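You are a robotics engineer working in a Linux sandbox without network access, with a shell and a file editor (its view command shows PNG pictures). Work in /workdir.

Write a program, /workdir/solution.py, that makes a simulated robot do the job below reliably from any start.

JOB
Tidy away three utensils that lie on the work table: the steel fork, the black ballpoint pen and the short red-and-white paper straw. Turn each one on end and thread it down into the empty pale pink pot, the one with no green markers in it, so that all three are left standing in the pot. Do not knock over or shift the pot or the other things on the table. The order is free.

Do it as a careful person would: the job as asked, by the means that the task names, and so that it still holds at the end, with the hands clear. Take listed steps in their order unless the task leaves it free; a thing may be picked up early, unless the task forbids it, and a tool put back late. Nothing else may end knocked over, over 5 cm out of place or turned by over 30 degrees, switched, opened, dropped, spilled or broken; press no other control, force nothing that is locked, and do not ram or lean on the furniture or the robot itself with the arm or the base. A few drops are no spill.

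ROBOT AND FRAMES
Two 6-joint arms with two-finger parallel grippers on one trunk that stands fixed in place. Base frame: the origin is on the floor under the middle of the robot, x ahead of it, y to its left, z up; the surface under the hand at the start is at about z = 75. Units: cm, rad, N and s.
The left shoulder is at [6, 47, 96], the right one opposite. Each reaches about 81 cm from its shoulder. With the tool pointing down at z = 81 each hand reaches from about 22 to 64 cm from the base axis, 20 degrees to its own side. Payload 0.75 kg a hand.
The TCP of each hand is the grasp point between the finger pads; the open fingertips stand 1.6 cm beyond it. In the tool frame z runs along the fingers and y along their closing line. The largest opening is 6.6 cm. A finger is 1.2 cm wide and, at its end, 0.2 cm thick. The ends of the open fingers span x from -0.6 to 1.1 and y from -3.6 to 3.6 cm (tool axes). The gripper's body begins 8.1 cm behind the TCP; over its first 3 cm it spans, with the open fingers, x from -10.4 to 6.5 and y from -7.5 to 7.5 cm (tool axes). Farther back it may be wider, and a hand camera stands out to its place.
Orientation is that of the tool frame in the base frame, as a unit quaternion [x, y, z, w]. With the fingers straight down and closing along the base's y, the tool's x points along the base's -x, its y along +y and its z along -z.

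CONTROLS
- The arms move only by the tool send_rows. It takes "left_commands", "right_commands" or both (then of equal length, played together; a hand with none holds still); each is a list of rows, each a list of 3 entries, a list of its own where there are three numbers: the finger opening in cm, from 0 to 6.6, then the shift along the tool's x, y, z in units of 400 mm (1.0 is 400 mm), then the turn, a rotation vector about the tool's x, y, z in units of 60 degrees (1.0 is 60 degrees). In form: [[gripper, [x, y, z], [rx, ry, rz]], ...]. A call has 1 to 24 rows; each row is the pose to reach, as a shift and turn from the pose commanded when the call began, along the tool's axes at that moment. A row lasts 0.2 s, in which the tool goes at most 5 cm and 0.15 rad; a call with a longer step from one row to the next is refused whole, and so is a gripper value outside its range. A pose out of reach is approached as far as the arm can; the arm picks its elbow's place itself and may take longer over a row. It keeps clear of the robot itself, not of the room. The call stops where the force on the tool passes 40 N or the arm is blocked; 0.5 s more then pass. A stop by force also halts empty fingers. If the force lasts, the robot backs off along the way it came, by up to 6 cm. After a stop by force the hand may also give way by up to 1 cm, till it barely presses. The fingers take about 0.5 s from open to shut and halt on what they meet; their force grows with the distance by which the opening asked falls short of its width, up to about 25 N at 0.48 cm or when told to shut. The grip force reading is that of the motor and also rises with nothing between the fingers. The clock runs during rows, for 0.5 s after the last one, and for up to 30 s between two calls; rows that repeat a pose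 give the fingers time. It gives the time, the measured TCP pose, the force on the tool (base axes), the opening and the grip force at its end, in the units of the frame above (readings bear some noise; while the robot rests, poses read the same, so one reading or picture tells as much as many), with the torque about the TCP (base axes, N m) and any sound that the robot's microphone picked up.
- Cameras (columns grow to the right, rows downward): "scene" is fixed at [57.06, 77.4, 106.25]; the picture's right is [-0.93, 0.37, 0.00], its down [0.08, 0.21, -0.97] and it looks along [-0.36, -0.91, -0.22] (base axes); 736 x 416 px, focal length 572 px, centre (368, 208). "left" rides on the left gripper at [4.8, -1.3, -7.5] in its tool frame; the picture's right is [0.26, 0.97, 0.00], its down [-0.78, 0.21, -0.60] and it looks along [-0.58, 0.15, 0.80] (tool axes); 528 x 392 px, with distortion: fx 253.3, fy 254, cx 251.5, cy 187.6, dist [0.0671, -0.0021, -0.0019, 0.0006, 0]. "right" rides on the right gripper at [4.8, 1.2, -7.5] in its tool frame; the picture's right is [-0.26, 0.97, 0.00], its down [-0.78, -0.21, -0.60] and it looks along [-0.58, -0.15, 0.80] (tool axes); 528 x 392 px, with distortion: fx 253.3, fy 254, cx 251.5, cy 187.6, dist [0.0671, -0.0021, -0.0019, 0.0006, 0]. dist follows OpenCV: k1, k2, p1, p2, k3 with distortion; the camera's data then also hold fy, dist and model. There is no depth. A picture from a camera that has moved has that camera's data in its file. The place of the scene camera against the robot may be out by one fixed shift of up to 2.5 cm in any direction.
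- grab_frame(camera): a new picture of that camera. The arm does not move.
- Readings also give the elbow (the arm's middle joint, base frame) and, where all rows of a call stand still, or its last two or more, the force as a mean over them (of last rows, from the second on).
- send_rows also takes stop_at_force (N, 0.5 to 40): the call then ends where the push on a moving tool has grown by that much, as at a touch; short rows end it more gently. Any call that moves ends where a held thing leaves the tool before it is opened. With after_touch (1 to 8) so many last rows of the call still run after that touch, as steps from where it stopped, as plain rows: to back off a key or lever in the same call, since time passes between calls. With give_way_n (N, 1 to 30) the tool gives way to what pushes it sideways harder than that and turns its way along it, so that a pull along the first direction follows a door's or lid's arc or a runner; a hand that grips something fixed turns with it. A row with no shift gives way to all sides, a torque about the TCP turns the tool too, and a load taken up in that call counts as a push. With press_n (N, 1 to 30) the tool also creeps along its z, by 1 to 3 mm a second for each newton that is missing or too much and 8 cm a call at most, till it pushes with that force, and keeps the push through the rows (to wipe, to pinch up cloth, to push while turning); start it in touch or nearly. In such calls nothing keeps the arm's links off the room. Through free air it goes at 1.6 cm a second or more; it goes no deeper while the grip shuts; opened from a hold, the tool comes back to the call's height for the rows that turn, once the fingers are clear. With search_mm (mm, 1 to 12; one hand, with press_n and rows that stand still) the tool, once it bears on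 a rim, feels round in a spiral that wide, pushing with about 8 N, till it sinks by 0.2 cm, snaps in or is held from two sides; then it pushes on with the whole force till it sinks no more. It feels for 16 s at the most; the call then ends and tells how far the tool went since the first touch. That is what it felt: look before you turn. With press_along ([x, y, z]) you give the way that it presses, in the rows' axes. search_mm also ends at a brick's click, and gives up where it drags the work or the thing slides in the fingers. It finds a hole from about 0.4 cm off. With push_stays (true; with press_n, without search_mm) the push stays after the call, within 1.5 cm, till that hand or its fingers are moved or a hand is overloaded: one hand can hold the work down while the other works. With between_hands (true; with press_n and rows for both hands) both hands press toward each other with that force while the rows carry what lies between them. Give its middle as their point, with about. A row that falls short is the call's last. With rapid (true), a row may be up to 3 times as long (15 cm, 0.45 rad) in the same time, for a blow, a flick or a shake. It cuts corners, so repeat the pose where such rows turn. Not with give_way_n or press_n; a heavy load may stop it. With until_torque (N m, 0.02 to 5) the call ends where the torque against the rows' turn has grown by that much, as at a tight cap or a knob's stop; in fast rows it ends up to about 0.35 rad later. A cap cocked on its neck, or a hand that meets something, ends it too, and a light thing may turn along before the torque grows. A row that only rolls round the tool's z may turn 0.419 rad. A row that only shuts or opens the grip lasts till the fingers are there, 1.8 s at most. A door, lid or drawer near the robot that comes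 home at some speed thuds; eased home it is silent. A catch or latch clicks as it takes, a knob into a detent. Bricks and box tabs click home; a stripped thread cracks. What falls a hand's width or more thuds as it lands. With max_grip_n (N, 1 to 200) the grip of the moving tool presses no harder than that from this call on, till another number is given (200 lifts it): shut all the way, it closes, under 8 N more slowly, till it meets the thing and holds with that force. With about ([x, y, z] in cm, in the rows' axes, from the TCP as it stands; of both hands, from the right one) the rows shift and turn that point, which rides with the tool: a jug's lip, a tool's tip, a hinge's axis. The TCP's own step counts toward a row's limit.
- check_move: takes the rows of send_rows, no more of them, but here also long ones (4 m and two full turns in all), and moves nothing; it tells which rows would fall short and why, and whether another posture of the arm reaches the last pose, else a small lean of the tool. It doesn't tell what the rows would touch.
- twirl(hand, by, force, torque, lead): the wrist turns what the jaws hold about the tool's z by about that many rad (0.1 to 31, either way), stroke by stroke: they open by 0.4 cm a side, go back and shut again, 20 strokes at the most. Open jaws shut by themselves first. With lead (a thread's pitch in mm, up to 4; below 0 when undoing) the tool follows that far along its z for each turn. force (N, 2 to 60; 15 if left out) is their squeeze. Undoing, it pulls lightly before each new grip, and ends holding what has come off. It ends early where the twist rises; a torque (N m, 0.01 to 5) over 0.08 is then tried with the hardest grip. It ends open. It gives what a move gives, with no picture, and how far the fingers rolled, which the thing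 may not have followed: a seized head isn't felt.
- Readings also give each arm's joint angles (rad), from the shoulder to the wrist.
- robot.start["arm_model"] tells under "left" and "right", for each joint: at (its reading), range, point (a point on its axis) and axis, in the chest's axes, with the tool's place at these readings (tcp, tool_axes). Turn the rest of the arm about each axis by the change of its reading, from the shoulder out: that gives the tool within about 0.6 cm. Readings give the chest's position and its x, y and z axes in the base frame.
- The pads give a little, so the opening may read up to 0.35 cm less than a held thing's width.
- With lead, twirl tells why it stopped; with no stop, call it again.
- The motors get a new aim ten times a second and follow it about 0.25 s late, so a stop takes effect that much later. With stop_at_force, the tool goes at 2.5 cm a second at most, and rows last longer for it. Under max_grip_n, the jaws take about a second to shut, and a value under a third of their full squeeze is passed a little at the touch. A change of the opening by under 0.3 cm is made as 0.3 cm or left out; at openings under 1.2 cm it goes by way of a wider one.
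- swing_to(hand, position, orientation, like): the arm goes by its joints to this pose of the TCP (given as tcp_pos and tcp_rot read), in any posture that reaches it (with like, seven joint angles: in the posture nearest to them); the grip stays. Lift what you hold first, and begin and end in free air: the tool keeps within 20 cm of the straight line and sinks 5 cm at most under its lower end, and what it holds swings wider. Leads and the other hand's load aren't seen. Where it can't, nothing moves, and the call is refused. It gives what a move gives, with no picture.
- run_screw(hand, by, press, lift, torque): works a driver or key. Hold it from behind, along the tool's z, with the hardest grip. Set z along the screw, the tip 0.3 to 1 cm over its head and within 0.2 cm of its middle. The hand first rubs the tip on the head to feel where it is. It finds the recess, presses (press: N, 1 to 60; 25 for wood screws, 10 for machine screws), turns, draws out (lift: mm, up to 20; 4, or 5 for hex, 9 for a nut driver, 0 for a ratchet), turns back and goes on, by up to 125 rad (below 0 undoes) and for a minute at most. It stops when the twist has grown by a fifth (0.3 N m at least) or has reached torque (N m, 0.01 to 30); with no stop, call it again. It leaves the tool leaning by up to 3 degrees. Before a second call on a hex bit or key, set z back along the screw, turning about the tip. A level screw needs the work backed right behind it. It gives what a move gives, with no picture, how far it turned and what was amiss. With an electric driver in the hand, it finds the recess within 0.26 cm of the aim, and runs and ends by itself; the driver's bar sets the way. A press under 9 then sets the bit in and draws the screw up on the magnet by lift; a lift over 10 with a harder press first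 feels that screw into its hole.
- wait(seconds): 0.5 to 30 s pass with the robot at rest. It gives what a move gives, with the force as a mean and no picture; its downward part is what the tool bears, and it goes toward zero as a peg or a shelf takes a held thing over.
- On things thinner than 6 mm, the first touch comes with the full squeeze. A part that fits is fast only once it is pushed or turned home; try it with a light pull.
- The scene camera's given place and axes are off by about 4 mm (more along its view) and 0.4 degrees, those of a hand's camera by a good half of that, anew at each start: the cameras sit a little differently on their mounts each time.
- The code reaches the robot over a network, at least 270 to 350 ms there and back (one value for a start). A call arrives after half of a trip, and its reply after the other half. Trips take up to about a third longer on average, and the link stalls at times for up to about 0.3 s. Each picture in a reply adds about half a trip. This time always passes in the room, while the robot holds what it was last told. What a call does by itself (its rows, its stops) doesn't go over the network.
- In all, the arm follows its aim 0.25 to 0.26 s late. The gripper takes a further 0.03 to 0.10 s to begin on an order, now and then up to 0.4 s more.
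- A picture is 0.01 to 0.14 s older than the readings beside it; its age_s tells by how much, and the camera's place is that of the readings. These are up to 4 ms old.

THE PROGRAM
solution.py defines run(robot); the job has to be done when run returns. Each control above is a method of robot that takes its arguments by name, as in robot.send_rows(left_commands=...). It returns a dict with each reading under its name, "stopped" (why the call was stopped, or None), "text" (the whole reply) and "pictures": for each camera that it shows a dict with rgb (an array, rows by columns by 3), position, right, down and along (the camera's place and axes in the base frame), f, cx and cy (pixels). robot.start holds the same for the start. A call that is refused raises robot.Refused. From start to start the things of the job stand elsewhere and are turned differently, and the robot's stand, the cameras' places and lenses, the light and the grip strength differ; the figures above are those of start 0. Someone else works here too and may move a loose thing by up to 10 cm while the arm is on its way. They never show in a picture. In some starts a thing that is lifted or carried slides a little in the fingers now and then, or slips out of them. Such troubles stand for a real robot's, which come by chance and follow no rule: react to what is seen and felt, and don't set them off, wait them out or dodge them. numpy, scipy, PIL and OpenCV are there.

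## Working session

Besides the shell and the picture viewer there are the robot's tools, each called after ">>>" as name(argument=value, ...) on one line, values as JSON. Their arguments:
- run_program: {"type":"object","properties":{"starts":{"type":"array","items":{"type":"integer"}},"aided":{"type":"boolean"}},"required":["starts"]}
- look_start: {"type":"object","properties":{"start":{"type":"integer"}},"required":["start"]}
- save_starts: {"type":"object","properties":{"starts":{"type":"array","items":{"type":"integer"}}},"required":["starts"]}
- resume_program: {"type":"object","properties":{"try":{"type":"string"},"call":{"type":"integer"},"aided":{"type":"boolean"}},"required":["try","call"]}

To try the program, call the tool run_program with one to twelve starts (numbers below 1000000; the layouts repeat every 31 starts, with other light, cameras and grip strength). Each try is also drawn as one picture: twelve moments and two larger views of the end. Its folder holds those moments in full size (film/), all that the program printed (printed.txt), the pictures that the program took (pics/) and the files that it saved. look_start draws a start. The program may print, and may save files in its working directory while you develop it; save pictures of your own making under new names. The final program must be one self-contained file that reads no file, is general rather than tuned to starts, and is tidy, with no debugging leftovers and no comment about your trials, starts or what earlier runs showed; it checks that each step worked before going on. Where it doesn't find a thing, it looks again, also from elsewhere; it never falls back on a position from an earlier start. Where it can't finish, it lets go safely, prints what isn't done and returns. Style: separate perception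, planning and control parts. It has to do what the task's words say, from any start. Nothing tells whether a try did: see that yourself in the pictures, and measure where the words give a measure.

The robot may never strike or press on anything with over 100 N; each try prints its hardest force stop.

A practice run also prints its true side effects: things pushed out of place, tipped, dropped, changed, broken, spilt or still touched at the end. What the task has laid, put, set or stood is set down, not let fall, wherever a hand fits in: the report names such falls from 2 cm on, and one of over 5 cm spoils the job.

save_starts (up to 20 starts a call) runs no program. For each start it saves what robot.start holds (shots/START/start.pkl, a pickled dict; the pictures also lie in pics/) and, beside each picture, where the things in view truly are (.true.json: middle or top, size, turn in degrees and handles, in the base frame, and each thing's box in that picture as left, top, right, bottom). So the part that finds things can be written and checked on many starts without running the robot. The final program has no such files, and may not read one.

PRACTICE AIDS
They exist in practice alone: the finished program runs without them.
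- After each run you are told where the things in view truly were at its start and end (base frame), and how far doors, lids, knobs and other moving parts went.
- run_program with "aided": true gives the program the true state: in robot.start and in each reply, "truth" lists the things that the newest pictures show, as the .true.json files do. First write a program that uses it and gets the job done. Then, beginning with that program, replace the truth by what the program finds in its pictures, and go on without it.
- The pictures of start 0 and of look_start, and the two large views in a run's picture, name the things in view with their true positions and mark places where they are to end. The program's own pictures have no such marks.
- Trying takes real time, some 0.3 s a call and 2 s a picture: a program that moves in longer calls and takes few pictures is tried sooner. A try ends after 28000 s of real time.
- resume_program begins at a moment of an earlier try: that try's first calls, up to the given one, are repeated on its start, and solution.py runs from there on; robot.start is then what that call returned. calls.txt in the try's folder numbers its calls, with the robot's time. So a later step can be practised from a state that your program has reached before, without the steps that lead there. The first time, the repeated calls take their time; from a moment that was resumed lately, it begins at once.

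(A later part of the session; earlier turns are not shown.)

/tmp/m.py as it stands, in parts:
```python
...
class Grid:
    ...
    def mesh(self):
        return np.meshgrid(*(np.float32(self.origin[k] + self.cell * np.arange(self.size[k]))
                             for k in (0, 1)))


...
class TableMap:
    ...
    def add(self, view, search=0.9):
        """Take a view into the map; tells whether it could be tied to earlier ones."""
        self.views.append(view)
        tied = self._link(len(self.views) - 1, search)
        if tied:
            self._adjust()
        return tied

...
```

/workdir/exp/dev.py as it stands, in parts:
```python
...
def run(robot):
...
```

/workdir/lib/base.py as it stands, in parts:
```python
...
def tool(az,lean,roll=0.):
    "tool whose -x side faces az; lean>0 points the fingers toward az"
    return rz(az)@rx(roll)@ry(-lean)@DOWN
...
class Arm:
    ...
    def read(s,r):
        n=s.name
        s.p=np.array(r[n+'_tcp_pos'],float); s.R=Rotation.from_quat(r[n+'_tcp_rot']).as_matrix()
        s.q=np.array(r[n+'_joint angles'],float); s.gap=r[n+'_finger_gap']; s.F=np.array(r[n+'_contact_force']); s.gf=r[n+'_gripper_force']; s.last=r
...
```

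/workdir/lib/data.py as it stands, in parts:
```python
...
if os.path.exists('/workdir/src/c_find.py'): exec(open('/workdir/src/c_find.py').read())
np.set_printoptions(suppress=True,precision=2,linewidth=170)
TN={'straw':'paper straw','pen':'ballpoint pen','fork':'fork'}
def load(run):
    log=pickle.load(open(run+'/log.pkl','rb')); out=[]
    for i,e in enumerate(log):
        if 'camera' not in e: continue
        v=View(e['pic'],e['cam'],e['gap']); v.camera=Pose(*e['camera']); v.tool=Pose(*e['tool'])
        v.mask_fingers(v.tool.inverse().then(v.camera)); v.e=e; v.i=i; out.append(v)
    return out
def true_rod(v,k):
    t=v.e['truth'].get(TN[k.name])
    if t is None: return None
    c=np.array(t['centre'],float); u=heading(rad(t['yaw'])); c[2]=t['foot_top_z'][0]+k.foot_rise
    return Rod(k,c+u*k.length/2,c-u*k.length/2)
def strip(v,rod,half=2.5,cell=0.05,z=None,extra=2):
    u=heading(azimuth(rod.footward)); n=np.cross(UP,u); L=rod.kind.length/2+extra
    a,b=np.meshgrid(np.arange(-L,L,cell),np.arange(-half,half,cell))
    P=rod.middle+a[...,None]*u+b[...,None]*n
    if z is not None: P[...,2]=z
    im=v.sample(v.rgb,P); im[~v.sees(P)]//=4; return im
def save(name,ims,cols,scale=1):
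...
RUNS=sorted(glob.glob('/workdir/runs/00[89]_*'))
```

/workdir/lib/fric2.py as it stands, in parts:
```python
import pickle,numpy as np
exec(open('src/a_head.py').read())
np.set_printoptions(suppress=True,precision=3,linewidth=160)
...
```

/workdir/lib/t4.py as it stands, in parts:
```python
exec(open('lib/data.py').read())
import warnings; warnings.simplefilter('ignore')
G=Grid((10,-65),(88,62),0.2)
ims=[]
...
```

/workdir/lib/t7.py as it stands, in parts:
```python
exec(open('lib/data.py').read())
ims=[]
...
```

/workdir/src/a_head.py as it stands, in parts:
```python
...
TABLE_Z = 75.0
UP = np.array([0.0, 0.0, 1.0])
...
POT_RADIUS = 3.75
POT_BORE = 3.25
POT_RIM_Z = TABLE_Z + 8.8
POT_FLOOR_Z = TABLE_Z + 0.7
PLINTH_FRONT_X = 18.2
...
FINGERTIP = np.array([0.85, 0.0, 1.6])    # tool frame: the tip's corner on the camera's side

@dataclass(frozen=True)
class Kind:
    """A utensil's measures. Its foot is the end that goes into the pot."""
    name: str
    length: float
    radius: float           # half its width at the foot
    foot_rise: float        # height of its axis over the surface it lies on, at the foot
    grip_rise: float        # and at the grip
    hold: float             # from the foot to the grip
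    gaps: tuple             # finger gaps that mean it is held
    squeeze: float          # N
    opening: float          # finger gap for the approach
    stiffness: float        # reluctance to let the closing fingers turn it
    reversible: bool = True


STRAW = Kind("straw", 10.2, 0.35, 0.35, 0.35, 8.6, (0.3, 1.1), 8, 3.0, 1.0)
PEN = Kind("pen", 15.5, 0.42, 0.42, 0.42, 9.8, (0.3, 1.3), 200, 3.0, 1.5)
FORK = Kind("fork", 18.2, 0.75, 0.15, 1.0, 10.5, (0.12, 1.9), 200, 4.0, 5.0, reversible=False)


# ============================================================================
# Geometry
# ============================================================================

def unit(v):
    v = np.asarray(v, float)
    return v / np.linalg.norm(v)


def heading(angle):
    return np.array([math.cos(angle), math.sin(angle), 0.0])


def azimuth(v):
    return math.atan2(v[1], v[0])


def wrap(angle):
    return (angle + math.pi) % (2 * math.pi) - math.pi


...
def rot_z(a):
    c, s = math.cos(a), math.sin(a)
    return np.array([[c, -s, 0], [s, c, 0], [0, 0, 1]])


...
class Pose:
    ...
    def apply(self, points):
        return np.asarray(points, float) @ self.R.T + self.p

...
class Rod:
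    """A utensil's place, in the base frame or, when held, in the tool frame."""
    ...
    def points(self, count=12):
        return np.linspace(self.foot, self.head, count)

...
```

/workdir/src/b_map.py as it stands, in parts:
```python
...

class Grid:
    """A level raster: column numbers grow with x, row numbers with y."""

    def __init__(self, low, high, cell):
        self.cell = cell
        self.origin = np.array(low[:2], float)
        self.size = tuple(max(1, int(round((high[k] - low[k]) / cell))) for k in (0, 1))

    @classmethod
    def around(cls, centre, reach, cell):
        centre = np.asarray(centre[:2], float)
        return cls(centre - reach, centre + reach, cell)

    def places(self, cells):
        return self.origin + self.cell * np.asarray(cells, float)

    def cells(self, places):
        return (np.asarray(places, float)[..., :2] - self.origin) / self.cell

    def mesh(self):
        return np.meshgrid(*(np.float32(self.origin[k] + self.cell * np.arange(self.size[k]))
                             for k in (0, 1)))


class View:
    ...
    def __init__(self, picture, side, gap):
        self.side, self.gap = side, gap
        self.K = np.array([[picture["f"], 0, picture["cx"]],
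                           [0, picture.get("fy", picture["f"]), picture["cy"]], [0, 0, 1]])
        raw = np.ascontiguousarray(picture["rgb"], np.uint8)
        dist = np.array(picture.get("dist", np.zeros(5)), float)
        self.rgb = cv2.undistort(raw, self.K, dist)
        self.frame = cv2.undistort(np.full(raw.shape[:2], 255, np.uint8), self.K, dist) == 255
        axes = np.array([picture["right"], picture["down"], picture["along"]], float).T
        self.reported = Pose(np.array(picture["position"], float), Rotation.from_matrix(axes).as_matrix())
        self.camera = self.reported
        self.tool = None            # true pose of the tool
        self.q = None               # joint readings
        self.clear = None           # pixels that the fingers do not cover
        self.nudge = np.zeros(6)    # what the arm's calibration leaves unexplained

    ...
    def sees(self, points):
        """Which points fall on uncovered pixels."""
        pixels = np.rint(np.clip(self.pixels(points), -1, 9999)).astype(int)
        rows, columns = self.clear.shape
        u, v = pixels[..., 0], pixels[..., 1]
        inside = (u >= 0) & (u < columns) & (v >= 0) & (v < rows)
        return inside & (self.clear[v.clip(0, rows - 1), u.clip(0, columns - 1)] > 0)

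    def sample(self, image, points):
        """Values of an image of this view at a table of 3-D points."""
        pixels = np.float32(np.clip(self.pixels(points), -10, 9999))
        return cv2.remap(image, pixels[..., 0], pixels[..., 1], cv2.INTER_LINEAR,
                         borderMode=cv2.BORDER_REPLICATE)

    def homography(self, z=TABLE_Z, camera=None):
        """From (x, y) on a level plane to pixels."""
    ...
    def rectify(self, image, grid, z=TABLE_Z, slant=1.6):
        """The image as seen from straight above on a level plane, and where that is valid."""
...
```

View /workdir/v/a.png

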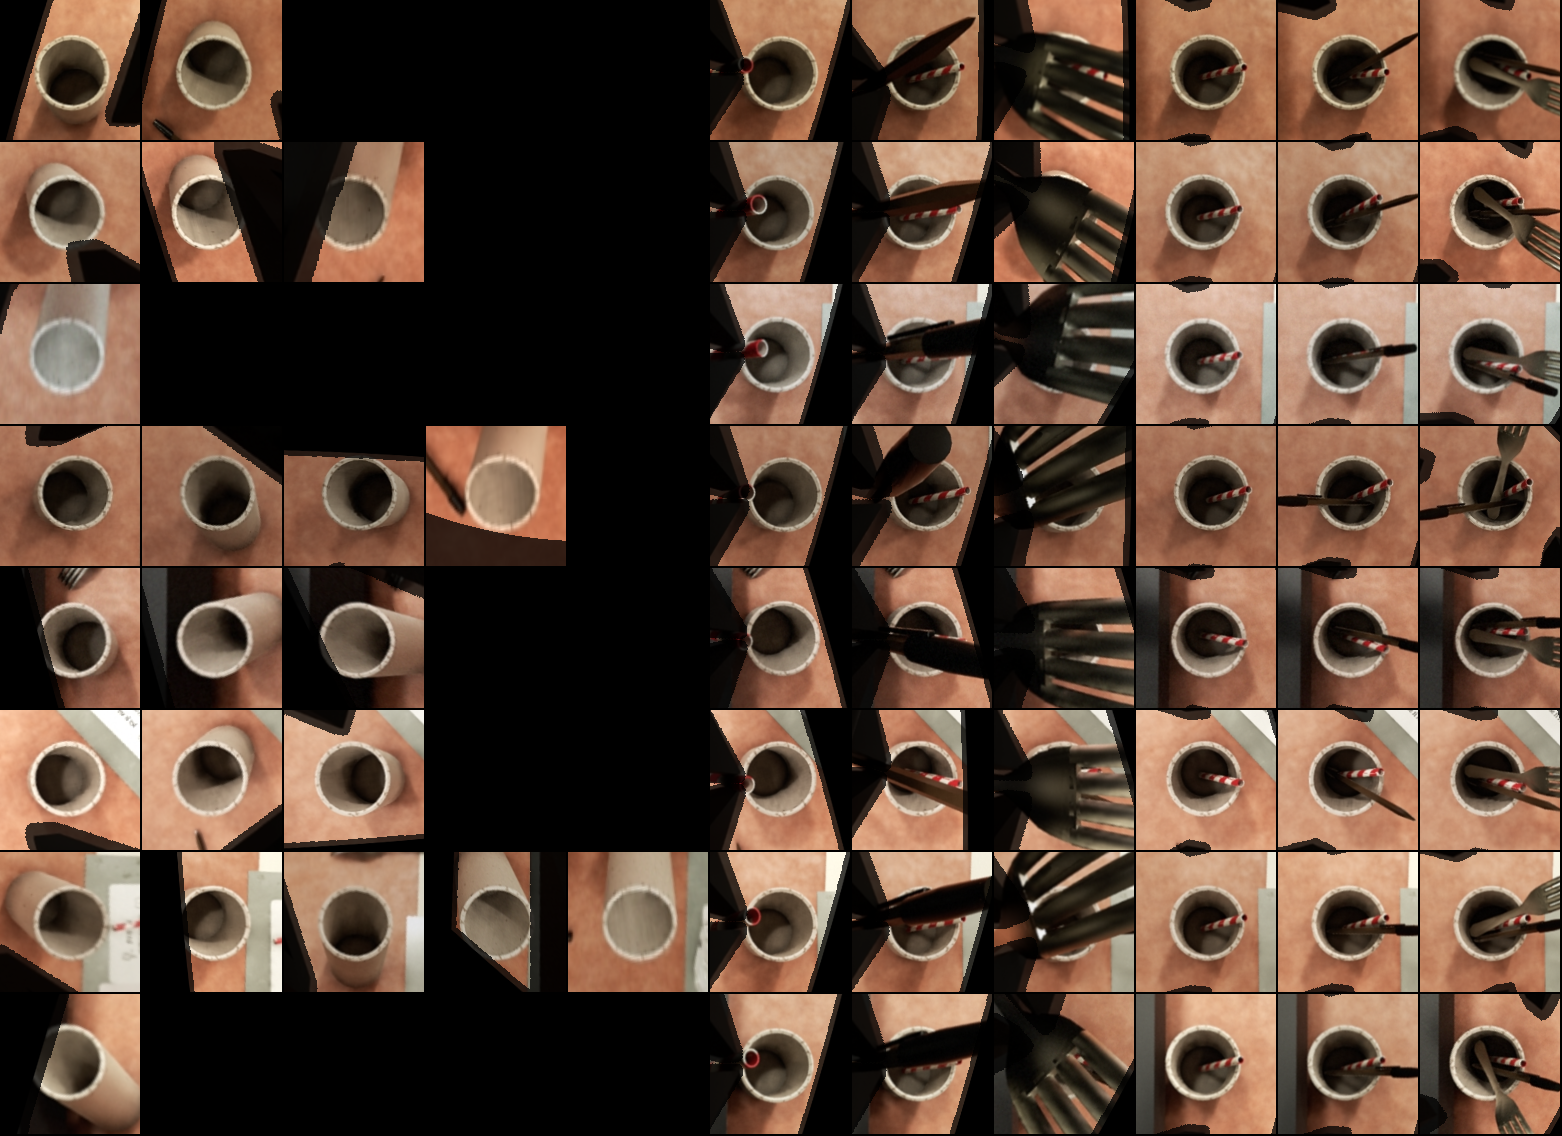

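```bash
cd /workdir; python - <<'E'
import re
s=open('src/a_head.py').read()
a=s.index('@dataclass(frozen=True)\nclass Kind'); b=s.index('# ====',a)
s=s[:a]+'''@dataclass(frozen=True)
class Kind:
    """A utensil's measures. Its foot is the end that goes into the pot."""
    name: str
    widths: tuple           # (distance from the foot, half width) along its outline
    foot_rise: float        # height of its axis over the surface it lies on, at the foot
    grip_rise: float        # and at the grip
    hold: float             # from the foot to the grip
    gaps: tuple             # finger gaps that mean it is held
    squeeze: float          # N
    opening: float          # finger gap for the approach
    stiffness: float        # reluctance to let the closing fingers turn it
    reversible: bool = True

    @property
    def length(self):
        return self.widths[-1][0]

    @property
    def radius(self):
        """Half its width at the part that enters the pot."""
        return max(half for at, half in self.widths if at < POT_RIM_Z - POT_FLOOR_Z)

    def half_width(self, at):
        return np.interp(at, *zip(*self.widths))


STRAW = Kind("straw", ((0, 0.35), (10.2, 0.35)), 0.35, 0.35, 8.6, (0.3, 1.1), 8, 3.0, 1.0)
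PEN = Kind("pen", ((0, 0.1), (1.3, 0.4), (12.5, 0.4), (12.8, 0.46), (15.5, 0.33)),
           0.42, 0.42, 9.2, (0.3, 1.3), 200, 3.0, 1.5)
FORK = Kind("fork", ((0, 0.3), (0.7, 0.6), (1.7, 0.77), (5, 0.55), (8, 0.38), (10, 0.33), (11, 0.65),
                     (12, 1.15), (13, 1.3), (15, 1.3), (18.2, 1.0)),
            0.15, 1.0, 9.0, (0.12, 1.6), 200, 4.0, 5.0, reversible=False)
STRIPE_PITCH = 2.75         # of the straw's red helix


'''+s[b:]
open('src/a_head.py','w').write(s)
s=open('src/b_map.py').read()
s=s.replace('''        self.frame = cv2''','''        self.tones = tones(cv2.GaussianBlur(np.float32(self.rgb), (0, 0), 0.6))
        self.frame = cv2''')
s=s.replace('''class Grid:''','''def tones(rgb):
    """Logarithmic lightness, warmth (red over blue) and crimson (red and blue over green)."""
    red, green, blue = np.moveaxis(np.log(rgb + 8), -1, 0)
    return np.stack([(red + green + blue) / 3, red - blue, red + blue - 2 * green], axis=-1)


class Grid:''')
s=s.replace('''    def sample(self, image, points):
        """Values of an image of this view at a table of 3-D points."""
        pixels = np.float32(np.clip(self.pixels(points), -10, 9999))
        return cv2.remap(image, pixels[..., 0], pixels[..., 1], cv2.INTER_LINEAR,
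                         borderMode=cv2.BORDER_REPLICATE)
''','''    def sample(self, image, points):
        """Values of an image of this view at a table of 3-D points; NaN where they are hidden."""
        pixels = np.float32(np.clip(self.pixels(points), -10, 9999))
        values = np.float32(cv2.remap(image, pixels[..., 0], pixels[..., 1], cv2.INTER_LINEAR))
        values[~self.sees(points)] = np.nan
        return values
''')
open('src/b_map.py','w').write(s)
s=open('lib/data.py').read()
s=s.replace("im=v.sample(v.rgb,P); im[~v.sees(P)]//=4; return im","return np.uint8(np.nan_to_num(v.sample(v.rgb,P)))")
s=s.replace("np.set_printoptions","import warnings; warnings.simplefilter('ignore')\nnp.set_printoptions")
open('lib/data.py','w').write(s)
E
cat > src/c_find.py <<'E'


# ============================================================================
# Perception: finding things
# ============================================================================

LIGHT, WARMTH, CRIMSON = range(3)
EDGE_IN, EDGE_OUT = 0.22, 0.34      # how far inside and outside an outline its tones are compared
WORKSPACE = ((PLINTH_FRONT_X - 4, -62), (76, 62))


def ramp(value, start, end):
    return np.clip((value - start) / (end - start), 0, 1)


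def mean_seen(values, least, axis=-1):
    """Mean of what is not NaN, as if at least that share of the values were there."""
    count = np.maximum(np.isfinite(values).sum(axis=axis), least * values.shape[axis])
    return np.nansum(values, axis=axis) / count


def edge_evidence(kind, inner, outer):
    """How much the tones on either side of an edge speak for the outline of that utensil."""
    step = inner - outer
    if kind == STRAW:
        return 2 * ramp(step[..., CRIMSON], 0.12, 0.5)      # only half of its length is red
    if kind == PEN:
        return ramp(-step[..., LIGHT], 0.1, 0.55) * ramp(inner[..., LIGHT], 4.9, 4.5)
    on_table = ramp(-step[..., WARMTH], 0.05, 0.25)
    on_paper = ramp(np.abs(step[..., LIGHT]), 0.05, 0.25) * ramp(outer[..., WARMTH], 0.45, 0.3)
    return np.maximum(on_table, 0.8 * on_paper) * ramp(inner[..., WARMTH], 0.75, 0.55)


def outline_fit(kind, view, feet, heads, start=0.0):
    """How well each of many places for a utensil fits a view, judged from `start` to its head."""
    at = np.arange(start + 0.25, kind.length, 0.5)
    axis = (heads - feet)[:, None] / kind.length
    centres = feet[:, None] + at[:, None] * axis
    across = np.cross(axis, centres - view.camera.p)
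    across /= np.linalg.norm(across, axis=-1, keepdims=True)
    half = kind.half_width(at)[:, None]
    sides = []
    for way in (across, -across):
        inner = view.sample(view.tones, centres + np.maximum(half - EDGE_IN, 0) * way)
        outer = view.sample(view.tones, centres + (half + EDGE_OUT) * way)
        sides.append(mean_seen(edge_evidence(kind, inner, outer), 0.8))
    return 0.7 * np.minimum(*sides) + 0.3 * np.maximum(*sides)


def overrun(kind, view, feet, heads):
    """How much the outline seems to go on beyond the ends of each place."""
    beyond = np.array([0.3, 0.7, 1.2, 1.8])[:, None]
    axis = (heads - feet)[:, None] / kind.length
    across = np.cross(UP, axis)
    total = 0
    for centres, half in ((feet[:, None] - beyond * axis, kind.radius),
                          (heads[:, None] + beyond * axis, kind.widths[-1][1])):
        inner = view.sample(view.tones, centres)
        sides = [edge_evidence(kind, inner, view.sample(view.tones, centres + (half + EDGE_OUT) * way))
                 for way in (across, -across)]
        total = total + mean_seen(np.minimum(*sides), 1) / 2
    return total


def top_view(views, grid, z):
    """Median of the views' tones as seen from above on a level plane; NaN where none sees it."""
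    layers = []
    for view in views:
        flat, valid = view.rectify(view.tones, grid, z)
        layers.append(np.where(valid[..., None], flat, np.nan))
    layers = np.sort(layers, axis=0)
    count = np.isfinite(layers).sum(axis=0, keepdims=True)
    return sum(np.take_along_axis(layers, k, axis=0)[0] for k in (np.maximum(count - 1, 0) // 2, count // 2)) / 2


def rough_places(kind, top, grid, count=6):
    """The likeliest (middle, azimuth of the head) of a utensil in a top view."""
    along, lateral = 0.6, (EDGE_IN + EDGE_OUT) / 3
    at = np.arange(0.3, kind.length, along)
    rows = np.rint((kind.half_width(at) - EDGE_IN).clip(0) / lateral).astype(int)
    kernel = np.zeros((2 * rows.max() + 1, len(at)), np.float32)
    kernel[rows.max() + rows, np.arange(len(at))] = 1 / len(at)
    reach = grid.cell * np.hypot(*grid.size) / 2
    centre = grid.places(np.array(grid.size) / 2)
    lattice = np.stack(np.meshgrid(np.arange(-reach, reach, along), np.arange(-reach, reach, lateral)), axis=-1)
    found = []
    for angle in np.radians(np.arange(0, 180, 3)):
        places = centre + lattice @ rot_z(angle)[:2, :2].T
        cells = np.float32(grid.cells(places))
        turned = cv2.remap(top, cells[..., 0], cells[..., 1], cv2.INTER_LINEAR, borderValue=(np.nan,) * 3)
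        edges = [np.nan_to_num(edge_evidence(kind, turned, np.roll(turned, shift, axis=0))) for shift in (-3, 3)]
        for way in (1, -1):
            scores = np.minimum(cv2.filter2D(edges[0], -1, kernel[:, ::way]),
                                cv2.filter2D(edges[1], -1, kernel[::-1, ::way]))
            for _ in range(2):
                _, score, _, (column, row) = cv2.minMaxLoc(scores)
                found.append((score, places[row, column], angle + (way < 0) * math.pi))
                scores[max(row - 15, 0):row + 15, max(column - 15, 0):column + 15] = 0
    chosen = []
    for score, middle, angle in sorted(found, key=lambda entry: -entry[0]):
        if all(np.linalg.norm(middle - other) > 3 or abs(wrap(angle - turn)) > 0.4 for other, turn in chosen):
            chosen.append((middle, angle))
    return chosen[:count]


def refine_lying(kind, views, middle, angle):
    """The best-fitting place near a rough one, as (fit, rod)."""
    middle = np.r_[middle, TABLE_Z + 0.1 + (kind.foot_rise + kind.grip_rise) / 2]
    line = middle + np.linspace(-0.5, 0.5, 12)[:, None] * kind.length * heading(angle)
    views = sorted(views, key=lambda view: -view.sees(line).mean() ** 4 / np.linalg.norm(view.camera.p - middle))
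    views = [view for view in views[:3] if view.sees(line).mean() > 0.9] or views[:1]
    for scale in (1.0, 0.45, 0.2):
        steps = scale * np.array(list(itertools.product(np.linspace(-1.5, 1.5, 7), *[np.linspace(-0.5, 0.5, 7)] * 2)))
        forward, left = heading(angle), heading(angle + math.pi / 2)
        feet = middle + (steps[:, :1] - kind.length / 2) * forward + steps[:, 1:2] * left
        heads = middle + (steps[:, :1] + kind.length / 2) * forward + steps[:, 2:] * left
        fits = np.mean([outline_fit(kind, view, feet, heads) - 0.3 * overrun(kind, view, feet, heads)
                        for view in views], axis=0)
        weights = np.exp((fits - fits.max()) / 0.01)
        foot, head = (weights @ ends / weights.sum() for ends in (feet, heads))
        middle, angle = (foot + head) / 2, azimuth(head - foot)
    if kind == STRAW:
        middle = middle + stripe_centre(views[0], middle, angle) * heading(angle)
    middle[2] = TABLE_Z + kind.foot_rise
    half = heading(angle) * kind.length / 2
    return fits.max(), Rod(kind, middle - half, middle + half)


def stripe_centre(view, middle, angle, step=0.05):
    """Where along its axis the straw's middle is, from where its stripes are cut off."""
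    at = np.arange(-STRAW.length / 2 - 1.5, STRAW.length / 2 + 1.5, step)
    crimson = view.sample(view.tones, (middle + at[:, None] * heading(angle))[None])[0, :, CRIMSON]
    if not np.isfinite(crimson).all():
        return 0.0
    red = ramp(crimson, *np.percentile(crimson, [30, 85]))
    wave = np.exp(2j * math.pi * at / STRIPE_PITCH)
    stripes = (wave * np.conj(red @ wave)).real > 0
    gain = np.convolve(stripes * (2 * red - 1), np.ones(round(STRAW.length / step)), "valid")
    best = np.flatnonzero(gain > gain.max() - 1.0)
    return (best.mean() - (len(gain) - 1) / 2) * step


def find_lying(kind, views, near=None, debug=False):
    """The utensil lying on the table, anywhere or close to a point; None if the views do not show it."""
    grid = Grid(*WORKSPACE, 0.2) if near is None else Grid.around(near, 11 + kind.length / 2, 0.15)
    top = top_view(views, grid, TABLE_Z + 0.1 + (kind.foot_rise + kind.grip_rise) / 2)
    fits = [refine_lying(kind, views, *place) for place in rough_places(kind, top, grid)]
    if debug: return sorted(fits, key=lambda entry: -entry[0])
    fit, rod = max(fits, key=lambda entry: entry[0])
    return rod if fit > 0.5 else None
E
cat > lib/t8.py <<'E'
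exec(open('lib/data.py').read())
from multiprocessing import Pool
cv2.setNumThreads(1)
def err(rod,t):
    u=t.footward; d=rod.middle-t.middle; a=wrap(azimuth(rod.footward)-azimuth(u))
    return '%5.2f %5.2f %6.1f'%(d@u,d@np.cross(UP,u),math.degrees(a))
def job(run):
    V=load(run); out=run[-7:]
    for k in (STRAW,PEN,FORK):
        t0=time.time(); f=find_lying(k,V[:14],debug=True); t=true_rod(V[13],k)
        other=[x for x,r in f if np.linalg.norm(r.middle-t.middle)>6]
        out+=' | %.2f (%.2f) %s'%(f[0][0],max(other+[0]),err(f[0][1],t))
    out+=' %.1fs\n       '%(time.time()-t0)
    for k in (STRAW,PEN,FORK):
        for v in V[14:]:
            r=true_rod(v,k); t=v.e['truth'][TN[k.name]]
            if v.e.get('search') and t['foot_top_z'][0]<75.4 and t['tilt']<5 and np.linalg.norm(v.pixels(r.middle)-v.pixels(v.tool.apply(FINGERTIP)))<25:
                t0=time.time();f=find_lying(k,[v],r.middle,debug=True)
                other=[x for x,q in f if np.linalg.norm(q.middle-r.middle)>6]
                out+=' | %.2f (%.2f) %s'%(f[0][0],max(other+[0]),err(f[0][1],r)); break
    return out+' %.1fs'%(time.time()-t0)
with Pool(4) as p:
    for o in p.map(job,RUNS): print(o)
E
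nproc; time python lib/t8.py
```

```text
2
_start0 | 0.97 (0.21)  0.31  0.14 -179.9 | 0.95 (0.73)  0.19  0.10    0.3 | 0.73 (0.73) 28.21 56.18   86.5 5.8s
        | 1.12 (0.00)  0.59  0.21  179.3 | 0.94 (0.00)  2.41  0.50   -1.4 | 0.89 (0.00)  0.10  0.17   -0.4 1.2s
_start3 | 0.90 (0.00)  0.05  0.67   -0.3 | 1.00 (0.55)  0.37 -0.40   -1.0 | 0.80 (0.78)  0.19 -0.49   -1.2 6.0s
        | 1.12 (0.00) -0.18  0.71   -1.1 | 1.00 (0.68)  0.34 -0.28  179.6 | 0.89 (0.53) -0.23 -0.25    1.0 1.2s
start32 | 0.90 (0.00)  0.17  0.11   -0.4 | 1.00 (0.69) -0.26 -0.36   -0.1 | 0.73 (0.71) -0.44 -0.08   -0.6 5.4s
        | 1.08 (0.00)  0.31  0.13  178.7 | 0.97 (0.66) -0.31 -0.29    0.2 | 0.95 (0.49) -0.94  0.10    1.4 1.0s
start35 | 0.95 (0.00)  0.31 -0.61   -0.6 | 0.99 (0.55) -0.68  0.23   -0.1 | 0.78 (0.78) 28.15 20.28   83.9 6.0s
        | 1.05 (0.00)  0.19 -0.62   -1.5 | 1.00 (0.00) -0.69  0.14    0.2 | 0.83 (0.47)  0.11 -0.16    1.6 1.2s
start36 | 0.93 (0.00)  0.25 -0.23   -0.5 | 0.99 (0.44) -0.51  0.18   -0.5 | 0.76 (0.66) -0.61  0.07   -0.6 5.9s
        | 1.07 (0.00)  0.29 -0.21   -1.5 | 0.95 (0.66) -0.50  0.21   -0.4 | 0.91 (0.48) -1.02  0.19    0.1 1.1s
start37 | 0.83 (0.33) -0.42  0.43   -0.2 | 0.96 (0.53)  0.23 -0.30  179.9 | 0.85 (0.78)  0.30  0.35   -1.1 5.8s
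        | 1.03 (0.00) -0.19  0.48  179.0 | 1.00 (0.57)  0.22 -0.30  179.9 | 0.82 (0.00)  0.16  0.38    0.1 1.1s
start38 | 0.97 (0.00) -0.54 -0.02  178.7 | 1.00 (0.67) -0.27  0.68   -1.5 | 0.79 (0.79) 28.16 19.31   83.5 5.9s
        | 1.12 (0.00) -0.85 -0.07   -1.6 | 0.91 (0.68) -0.42  0.19  179.1 | 0.92 (0.46) -0.28 -0.42   -0.3 1.1s
start41 | 0.90 (0.00)  0.22  0.25 -179.5 | 0.99 (0.63) -0.10  0.18 -179.8 | 0.85 (0.85) 28.34 20.51   86.8 5.8s
        | 1.10 (0.00) -0.38  0.30 -179.7 | 1.00 (0.69) -0.09  0.27   -0.0 | 0.90 (0.40)  0.08  0.28   -0.9 1.2s
start47 | 0.73 (0.25)  0.83 -0.22   -0.4 | 0.92 (0.35)  0.34  0.44   -0.5 | 0.67 (0.58)  0.17 -0.37   -0.8 5.4s
        | 0.99 (0.00)  0.91 -0.15   -1.3 | 1.00 (0.65)  0.41  0.44   -1.1 | 0.94 (0.51) -0.13 -0.23    1.2 1.1s
start48 | 0.95 (0.52) -0.02 -0.12  179.8 | 0.94 (0.94) -65.18  8.87  -47.5 | 0.89 (0.77) -0.02 -0.20    3.1 5.4s
        | 1.04 (0.00) -0.05 -0.12  179.3 | 1.00 (0.00)  0.12 -0.31    0.7 | 0.89 (0.39) -0.07 -0.35   -0.7 1.2s
start51 | 0.83 (0.00) -0.20 -0.18    0.4 | 1.00 (0.65) -0.13  0.00    0.0 | 0.79 (0.62) -0.06  0.08   -0.2 5.3s
        | 1.06 (0.00) -0.09 -0.19  179.5 | 1.00 (0.54) -0.05 -0.04    0.2 | 0.90 (0.48) -0.13  0.01   -0.5 1.1s
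start56 | 0.95 (0.28)  0.56 -0.06   -0.1 | 0.99 (0.57) -0.59 -0.25   -0.1 | 0.80 (0.80) 27.27 19.29   84.2 5.6s
        | 1.18 (0.72)  0.61  0.01  179.5 | 1.00 (0.00) -0.55 -0.13   -0.0 | 0.89 (0.43) -1.09 -0.25    2.1 1.1s
start57 | 0.85 (0.00) -0.13  0.16    0.6 | 0.96 (0.52)  0.31  0.00    0.1 | 0.79 (0.79) 27.42 20.37   84.6 2.9s
        | 0.99 (0.00)  0.07  0.17 -179.4 | 1.00 (0.56)  0.21 -0.11 -179.5 | 0.85 (0.00) -0.64  0.08    2.3 0.6s
start61 | 1.03 (0.00)  1.05  0.50  178.5 | 1.00 (0.96) -0.39  0.85   -1.2 | 0.85 (0.73)  0.04 -0.92   -0.4 2.8s
        | 1.14 (0.70)  1.10  0.58  178.2 | 1.00 (0.00) -0.36  0.90   -1.3 | 0.93 (0.48) -0.18 -0.90   -1.2 0.6s
real	0m40.665s
user	1m15.964s
sys	0m4.073s
```

```bash
cd /workdir; python - <<'E'
s=open('src/c_find.py').read()
s=s.replace('''        return ramp(-step[..., LIGHT], 0.1, 0.55) * ramp(inner[..., LIGHT], 4.9, 4.5)
''','''        on_table = np.maximum(ramp(outer[..., WARMTH], 0.25, 0.4), ramp(outer[..., LIGHT], 4.5, 4.8))
        return ramp(-step[..., LIGHT], 0.1, 0.55) * ramp(inner[..., LIGHT], 4.9, 4.5) * on_table
''')
s=s.replace('''def mean_seen(values, least, axis=-1):
    """Mean of what is not NaN, as if at least that share of the values were there."""
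    count = np.maximum(np.isfinite(values).sum(axis=axis), least * values.shape[axis])
    return np.nansum(values, axis=axis) / count
''','''def mean_seen(values, credit=0.0):
    """Mean along the last axis; each hidden value (NaN) gets that share of the mean of all."""
    mean = np.nan_to_num(values).mean(axis=-1)
    return mean * (1 + credit * np.isnan(values).mean(axis=-1))
''')
s=s.replace("inner, outer), 0.8))","inner, outer), 0.7))").replace("mean_seen(np.minimum(*sides), 1)","mean_seen(np.minimum(*sides))")
s=s.replace("np.array([0.3, 0.7, 1.2, 1.8])","np.array([0.3, 0.6, 1.0, 1.6, 2.4])")
s=s.replace('''def top_view(''','''def tine_gaps(view, foot, head):
    """How plainly the dark gaps between the tines show at a place for the fork."""
    axis = unit(head - foot)
    across = np.array([-1.8, 1.8, *np.linspace(-0.8, 0.8, 11)])[:, None] * np.cross(UP, axis)
    light = view.sample(view.tones, head - np.linspace(1, 4, 7)[:, None, None] * axis + across)[..., LIGHT]
    return mean_seen(ramp(light[:, :2].mean(axis=1) - light[:, 2:].min(axis=1), 0.1, 0.4), 1.0)


def top_view(''')
s=s.replace('''    if kind == STRAW:
        middle =''','''    fit = fits.max()
    if kind == FORK:
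        fit *= 0.5 + 0.5 * max(tine_gaps(view, foot, head) for view in views)
    if kind == STRAW:
        middle =''').replace("return fits.max(), Rod","return fit, Rod")
s+='''

def rim_fit(view, grid):
    """For each cell, how much the view shows the pot's pale rim centred there."""
    margin = math.ceil(4.3 / grid.cell)
    wide = Grid(grid.places((-margin, -margin)), grid.places(np.add(grid.size, margin)), grid.cell)
    flat, valid = view.rectify(view.tones, wide, POT_RIM_Z, slant=2.0)
    pale = np.where(valid, flat[..., LIGHT] - 0.4 * flat[..., WARMTH], np.nan)
    middle = (POT_RADIUS + POT_BORE) / 2
    votes = []
    for angle in np.linspace(0, 2 * math.pi, 32, endpoint=False):
        inner, rim, outer = (cv2.getRectSubPix(pale, grid.size, tuple(
            (np.array(wide.size) - 1) / 2 + radius * heading(angle)[:2] / grid.cell))
            for radius in (middle - 0.55, middle, middle + 0.55))
        votes.append(np.sqrt(ramp(rim - inner, 0.02, 0.25) * (0.2 + 0.8 * ramp(rim - outer, 0.0, 0.25))))
    return mean_seen(np.stack(votes, axis=-1), 0.6)


def green_share(view, centre):
    """Share of green in and over a pot's mouth."""
    flat, valid = view.rectify(view.tones, Grid.around(centre, 5, 0.2), POT_RIM_Z, slant=2.0)
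    return np.mean(valid & (flat[..., CRIMSON] < -0.7) & (flat[..., WARMTH] < 0.2))


def find_pot(views, near=None, debug=False):
    """Middle of the rim of the pot without green markers, anywhere or close to a point; or None."""
    grid = Grid(*WORKSPACE, 0.25) if near is None else Grid.around(near, 12, 0.2)
    fits = np.array([rim_fit(view, grid) for view in views])
    if debug: return fits, grid
    for _ in range(4):
        index, row, column = np.unravel_index(fits.argmax(), fits.shape)
        view, centre = views[index], grid.places((column, row))
        fine = Grid.around(centre, 0.5, 0.06)
        close = rim_fit(view, fine)
        if close.max() > 0.5 and green_share(view, centre) < 0.01:
            weights = np.exp((close - close.max()) / 0.03)
            return np.array([(weights * axis).sum() / weights.sum() for axis in fine.mesh()] + [POT_RIM_Z])
        fits[:, max(row - 8, 0):row + 8, max(column - 8, 0):column + 8] = 0
    return None


def find_standing(kind, pot, views, debug=False):
    """The utensil as it stands in the pot, leaning on the rim; None if the views do not show it."""
    room = POT_BORE - kind.radius
    spots = np.array([(x, y, POT_FLOOR_Z - POT_RIM_Z) for x in np.arange(-3, 3.1, 0.5)
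                      for y in np.arange(-3, 3.1, 0.5) if math.hypot(x, y) < room + 0.3])
    rests = np.array([radius * heading(angle) for angle in np.radians(np.arange(0, 360, 3))
                      for radius in (POT_BORE - 0.4,)])
    feet = pot + np.repeat(spots, len(rests), axis=0)
    axes = pot + np.tile(rests, (len(spots), 1)) - feet
    axes /= np.linalg.norm(axes, axis=1, keepdims=True)
    leaning = np.sum(axes * np.tile(rests, (len(spots), 1)), axis=1) > 0.5
    feet, heads = feet[leaning], (feet + kind.length * axes)[leaning]
    start = 3.0 if kind == STRAW else 9.5
    fits = np.mean([outline_fit(kind, view, feet, heads, start) for view in views], axis=0)
    best = fits.argmax()
    if debug: return fits[best], Rod(kind, feet[best], heads[best])
    return Rod(kind, feet[best], heads[best]) if fits[best] > 0.5 else None
'''
open('src/c_find.py','w').write(s)
E
sed -i 's/Pool(4)/Pool(2)/' lib/t8.py
cat > lib/t9.py <<'E'
exec(open('lib/data.py').read())
from multiprocessing import Pool
cv2.setNumThreads(1)
def job(run):
    V=load(run); out=run[-7:]; t0=time.time()
    c=np.array(V[13].e['truth']['pen pot']['centre']); fits,grid=find_pot(V[:14],debug=True); x,y=grid.mesh(); near=np.hypot(x-c[0],y-c[1])<2.0
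    f=fits.max(0); far=np.hypot(x-c[0],y-c[1])>3; k=np.unravel_index((f*far).argmax(),f.shape)
    p=find_pot(V[:14])
    out+=' %.2f (%.2f at %d %d) %s %.1fs'%(f[near].max(),f[far].max(),x[k],y[k],None if p is None else (p-c)[:2],time.time()-t0)
    st=''
    for i,v in enumerate(V):
        if v.e.get('tag')=='standoff' or V[i-1].e.get('tag')=='in':
            c=np.array(v.e['truth']['pen pot']['centre']); f,grid=find_pot([v],c,debug=True); f=f[0]; x,y=grid.mesh(); d=np.hypot(x-c[0],y-c[1])
            p=find_pot([v],c); out+=' | %.2f(%.2f)%s'%(f[d<2].max(),f[d>3].max(),'' if p is None else (p-c)[:2])
            if V[i-1].e.get('tag')=='in' and p is not None:
                st+=' ||'
                for k in (STRAW,PEN,FORK):
                    fit,rod=find_standing(k,p,[v],debug=True); t=v.e['truth'][TN[k.name]]
                    st+=' %.2f'%fit
                    if t['tilt']>20: st+='[%.1f]'%np.linalg.norm(rod.middle-p*[1,1,0]-t['centre']+c*[1,1,0])
    return out+'\n      '+st
with Pool(2) as p:
    for o in p.map(job,RUNS): print(o)
E
python lib/t8.py; python lib/t9.py
```

```text
_start0 | 0.97 (0.21)  0.26  0.14    0.1 | 0.95 (0.73)  0.19  0.10    0.3 | 0.51 (0.46) -0.08  0.22   -0.6 2.9s
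        | 1.12 (0.00)  0.58  0.22  179.3 | 0.90 (0.00)  1.96  0.49   -1.5 | 0.87 (0.00)  0.19  0.17   -0.4 0.6s
_start3 | 0.90 (0.00)  0.09  0.67   -0.3 | 1.00 (0.61)  0.37 -0.40   -1.0 | 0.54 (0.42)  0.13 -0.49   -1.1 2.9s
        | 1.12 (0.00) -0.18  0.71   -1.1 | 1.00 (0.67)  0.33 -0.29  179.6 | 0.89 (0.26) -0.24 -0.25    1.0 0.6s
start32 | 0.90 (0.00)  0.17  0.11   -0.4 | 0.95 (0.71) -0.25 -0.37   -0.2 | 0.73 (0.56) -0.45 -0.08   -0.6 3.0s
        | 1.08 (0.00)  0.31  0.13  178.7 | 0.97 (0.65) -0.31 -0.29    0.2 | 0.88 (0.26) -0.91  0.10    1.4 0.6s
start35 | 0.95 (0.00)  0.26 -0.61   -0.7 | 0.99 (0.30) -0.68  0.23   -0.1 | 0.60 (0.45)  0.13 -0.32   -0.7 2.9s
        | 1.05 (0.00)  0.19 -0.62   -1.5 | 1.00 (0.00) -0.69  0.14    0.2 | 0.83 (0.28)  0.25 -0.15    1.7 0.5s
start36 | 0.92 (0.00)  0.25 -0.23   -0.5 | 0.98 (0.38) -0.52  0.18   -0.5 | 0.65 (0.55) -0.61  0.07   -0.7 2.9s
        | 1.07 (0.00)  0.29 -0.21   -1.5 | 0.95 (0.00) -0.51  0.21   -0.4 | 0.80 (0.44) -0.99  0.19    0.2 0.6s
start37 | 0.83 (0.33) -0.35  0.43  179.8 | 0.92 (0.50)  0.26 -0.29  180.0 | 0.72 (0.47)  0.30  0.35   -1.1 2.9s
        | 1.03 (0.00) -0.25  0.48   -1.1 | 1.00 (0.57)  0.21 -0.30  179.9 | 0.77 (0.00)  0.34  0.39   -0.0 0.6s
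start38 | 0.97 (0.00) -0.57 -0.02   -1.3 | 0.99 (0.72) -0.29  0.68   -1.5 | 0.75 (0.43)  0.20 -0.48   -1.1 2.8s
        | 1.12 (0.00) -0.85 -0.07   -1.6 | 0.85 (0.70) -2.09  0.51   -5.5 | 0.91 (0.36) -0.18 -0.48   -1.2 0.6s
start41 | 0.90 (0.00)  0.22  0.25 -179.5 | 0.98 (0.62) -0.08  0.18 -179.8 | 0.61 (0.61) -41.27 92.94 -108.7 2.8s
        | 1.10 (0.00) -0.38  0.30 -179.7 | 1.00 (0.74) -0.09  0.27    0.0 | 0.83 (0.31)  0.02  0.29   -0.8 0.6s
start47 | 0.73 (0.25)  0.88 -0.22  179.6 | 0.92 (0.28)  0.35  0.44   -0.5 | 0.55 (0.55) -32.19 14.49  -98.4 2.8s
        | 0.99 (0.00)  0.97 -0.17  179.0 | 1.00 (0.64)  0.41  0.44   -1.1 | 0.92 (0.48) -0.11 -0.22    1.1 0.5s
start48 | 0.95 (0.51) -0.03 -0.12  179.8 | 0.91 (0.87)  0.01 -0.39    0.6 | 0.57 (0.57) 28.49 29.20   94.0 2.7s
        | 1.04 (0.00) -0.05 -0.12  179.3 | 1.00 (0.67)  0.11 -0.31    0.6 | 0.83 (0.30) -0.15 -0.34   -0.6 0.5s
start51 | 0.83 (0.00) -0.20 -0.18    0.4 | 1.00 (0.65) -0.13  0.00    0.0 | 0.72 (0.62) -0.06  0.08   -0.2 2.8s
        | 1.06 (0.60) -0.09 -0.19  179.5 | 1.00 (0.65) -0.05 -0.04    0.2 | 0.84 (0.38) -0.13  0.01   -0.5 0.5s
start56 | 0.95 (0.27)  0.56 -0.06   -0.1 | 0.98 (0.41) -0.58 -0.26   -0.2 | 0.59 (0.42) -0.79 -0.32    0.6 2.8s
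        | 1.18 (0.69)  0.61  0.01  179.5 | 1.00 (0.00) -0.55 -0.14   -0.0 | 0.80 (0.22) -0.73 -0.36    0.1 0.6s
start57 | 0.85 (0.00) -0.14  0.16    0.6 | 0.96 (0.52)  0.31  0.00    0.1 | 0.59 (0.39) -0.42 -0.03    0.1 2.8s
        | 0.98 (0.00)  0.03  0.17    0.5 | 1.00 (0.69)  0.21 -0.11 -179.5 | 0.74 (0.00) -0.44  0.10    2.4 0.5s
start61 | 1.03 (0.00)  1.05  0.50  178.5 | 1.00 (0.58) -0.39  0.85   -1.2 | 0.80 (0.65)  0.02 -0.92   -0.4 2.8s
        | 1.14 (0.66)  1.10  0.58  178.1 | 1.00 (0.00) -0.37  0.90   -1.2 | 0.91 (0.29) -0.01 -0.90   -1.2 0.5s
_start0 0.98 (0.55 at 66 -8) [0.22 0.08] 1.1s | 0.94(0.31)[0.12 0.21] | 0.96(0.31)[0.18 0.08] | 0.79(0.38)[0.14 0.06] | 0.92(0.33)[0.21 0.1 ] | 0.47(0.43)[1.26 1.95] | 0.95(0.40)[0.16 0.07]
       || 1.03[1.6] 0.28 0.22 || 1.00[0.4] 1.00[1.5] 0.23 || 1.08[0.6] 0.94[1.1] 0.55[1.3]
_start3 0.97 (0.52 at 67 -4) [ 0.39 -0.49] 1.1s | 0.78(0.34)[ 0.28 -0.41] | 0.97(0.39)[ 0.42 -0.44] | 0.82(0.37)[ 0.3  -0.35] | 0.94(0.38)[ 0.42 -0.48] | 0.46(0.47)[1.76 1.33] | 0.91(0.36)[ 0.4  -0.48]
       || 1.22[1.4] 0.43 0.40 || 1.30[1.1] 1.00[1.3] 0.53 || 1.32[1.3] 0.91[0.2] 0.56[0.4]
start32 0.89 (0.52 at 67 -6) [-0.28 -0.15] 1.1s | 0.82(0.31)[-0.33 -0.11] | 0.96(0.32)[-0.26 -0.14] | 0.68(0.33)[-0.26 -0.1 ] | 0.91(0.30)[-0.24 -0.12] | 0.37(0.40) | 0.89(0.35)[-0.33 -0.16]
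       || 1.23[0.8] 0.24 0.24 || 1.30[0.9] 0.95[0.1] 0.34 || 1.17[0.5] 0.89[0.4] 0.68[1.1]
start35 0.90 (0.50 at 67 -10) [ 0.48 -0.28] 1.1s | 0.90(0.36)[ 0.39 -0.47] | 0.95(0.33)[ 0.47 -0.31] | 0.69(0.38)[ 0.37 -0.38] | 0.89(0.30)[ 0.49 -0.32] | 0.47(0.50)[4.62 5.81] | 0.92(0.41)[ 0.48 -0.29]
       || 1.15[1.0] 0.27 0.25 || 1.30[0.8] 1.00[0.5] 0.38 || 1.30[0.8] 0.96[1.3] 0.62[0.5]
start36 0.62 (0.50 at 67 -6) [-0.36  0.11] 1.1s | 0.88(0.29)[-0.36 -0.13] | 0.93(0.28)[-0.35  0.05] | 0.69(0.32)[-0.4  -0.06] | 0.92(0.28)[-0.33  0.04] | 0.35(0.49) | 0.83(0.31)[-0.36  0.08]
       || 1.19[0.2] 0.19 0.27 || 0.59[1.6] 1.00[1.5] 0.38 || 1.27[1.3] 1.00[0.9] 0.64[0.7]
start37 0.68 (0.46 at 68 -3) [0.17 0.28] 1.1s | 0.84(0.37)[0.04 0.05] | 0.94(0.32)[0.17 0.25] | 0.71(0.31)[-0.01  0.21] | 0.89(0.31)[0.16 0.21] | 0.41(0.46) | 0.91(0.39)[0.13 0.28]
       || 1.10[0.6] 0.32 0.33 || 1.23[1.2] 1.00[0.5] 0.28 || 1.47[1.7] 0.97[0.6] 0.64[0.5]
start38 0.97 (0.51 at 67 -6) [ 0.51 -0.41] 1.1s | 0.85(0.32)[ 0.38 -0.26] | 0.97(0.35)[ 0.57 -0.43] | 0.65(0.35)[ 0.57 -0.3 ] | 0.92(0.38)[ 0.53 -0.42] | 0.50(0.47)[ 0.42 -0.17] | 0.89(0.35)[ 0.46 -0.41]
       || 1.25[0.7] 0.21 0.23 || 1.21[0.2] 0.98[1.2] 0.26 || 1.35[0.6] 1.00[1.4] 0.30[0.5]
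start41 0.89 (0.46 at 48 -53) [0.25 0.04] 1.1s | 0.88(0.30)[ 0.15 -0.11] | 0.97(0.34)[0.31 0.03] | 0.76(0.30)[ 0.17 -0.06] | 0.92(0.34)[0.28 0.08] | 0.49(0.51)[5.01 2.4 ] | 0.91(0.34)[0.29 0.08]
       || 1.35[1.0] 0.25 0.55 || 1.36[1.1] 1.00[0.4] 0.54 || 1.31[1.3] 0.96[0.2] 0.58[2.0]
start47 0.92 (0.58 at 71 -9) [ 0.54 -0.43] 1.1s | 0.88(0.30)[ 0.43 -0.44] | 0.91(0.32)[ 0.5  -0.42] | 0.73(0.33)[ 0.47 -0.45] | 0.85(0.33)[ 0.5  -0.37] | 0.47(0.49) | 0.91(0.29)[ 0.52 -0.43]
       || 1.00[0.8] 0.21 0.30 || 0.96[0.8] 0.92[1.4] 0.44 || 1.08[0.7] 0.71[0.3] 0.73[0.9]
start48 0.99 (0.48 at 55 -44) [-0.34 -0.18] 1.1s | 0.85(0.28)[-0.22 -0.16] | 0.94(0.31)[-0.29 -0.19] | 0.75(0.36)[-0.24 -0.25] | 0.93(0.28)[-0.27 -0.17] | 0.39(0.33) | 0.89(0.41)[-0.31 -0.2 ]
       || 1.20[0.3] 0.18 0.32 || 1.31[0.9] 1.00[1.1] 0.35 || 1.28[1.1] 0.97[0.7] 0.58[1.7]
start51 0.79 (0.55 at 70 -5) [ 0.11 -0.01] 1.1s | 0.80(0.32)[-0.    0.11] | 0.96(0.31)[ 0.06 -0.03] | 0.62(0.33)[-0.01  0.06] | 0.91(0.30)[ 0.07 -0.01] | 0.57(0.47)[-0.01  0.18] | 0.89(0.39)[0.06 0.  ]
       || 1.02[1.4] 0.21 0.37 || 0.98[0.7] 1.00[0.7] 0.52 || 1.10[0.4] 1.00[0.5] 0.57[1.5]
start56 1.00 (0.60 at 65 -14) [-0.53 -0.34] 1.1s | 0.89(0.28)[-0.57 -0.48] | 0.97(0.27)[-0.45 -0.35] | 0.75(0.32)[-0.49 -0.3 ] | 0.94(0.30)[-0.47 -0.41] | 0.40(0.40) | 0.94(0.36)[-0.45 -0.41]
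       || 1.21[0.6] 0.19 0.23 || 1.32[0.6] 1.00[1.2] 0.40 || 1.33[1.2] 0.90[0.4] 0.74[0.8]
start57 0.75 (0.50 at 66 -9) [-0.13 -0.22] 1.1s | 0.85(0.37)[-0.43 -0.01] | 0.95(0.34)[-0.23 -0.29] | 0.72(0.37)[-0.36 -0.19] | 0.92(0.35)[-0.2  -0.25] | 0.34(0.41) | 0.89(0.35)[-0.22 -0.18]
       || 0.91[0.3] 0.29 0.31 || 0.93[0.3] 1.00[0.4] 0.32 || 1.09[0.8] 1.00[0.7] 0.46[0.9]
start61 1.00 (0.47 at 49 -53) [-0.01 -0.7 ] 1.1s | 0.87(0.29)[-0.12 -0.63] | 0.94(0.28)[ 0.03 -0.75] | 0.82(0.33)[ 0.06 -0.72] | 0.94(0.32)[ 0.1  -0.77] | 0.46(0.44) | 0.86(0.30)[ 0.04 -0.73]
       || 1.30[1.0] 0.19 0.25 || 1.20[0.9] 1.00[1.5] 0.25 || 1.14[0.3] 0.65[1.3] 0.67[0.6]
```

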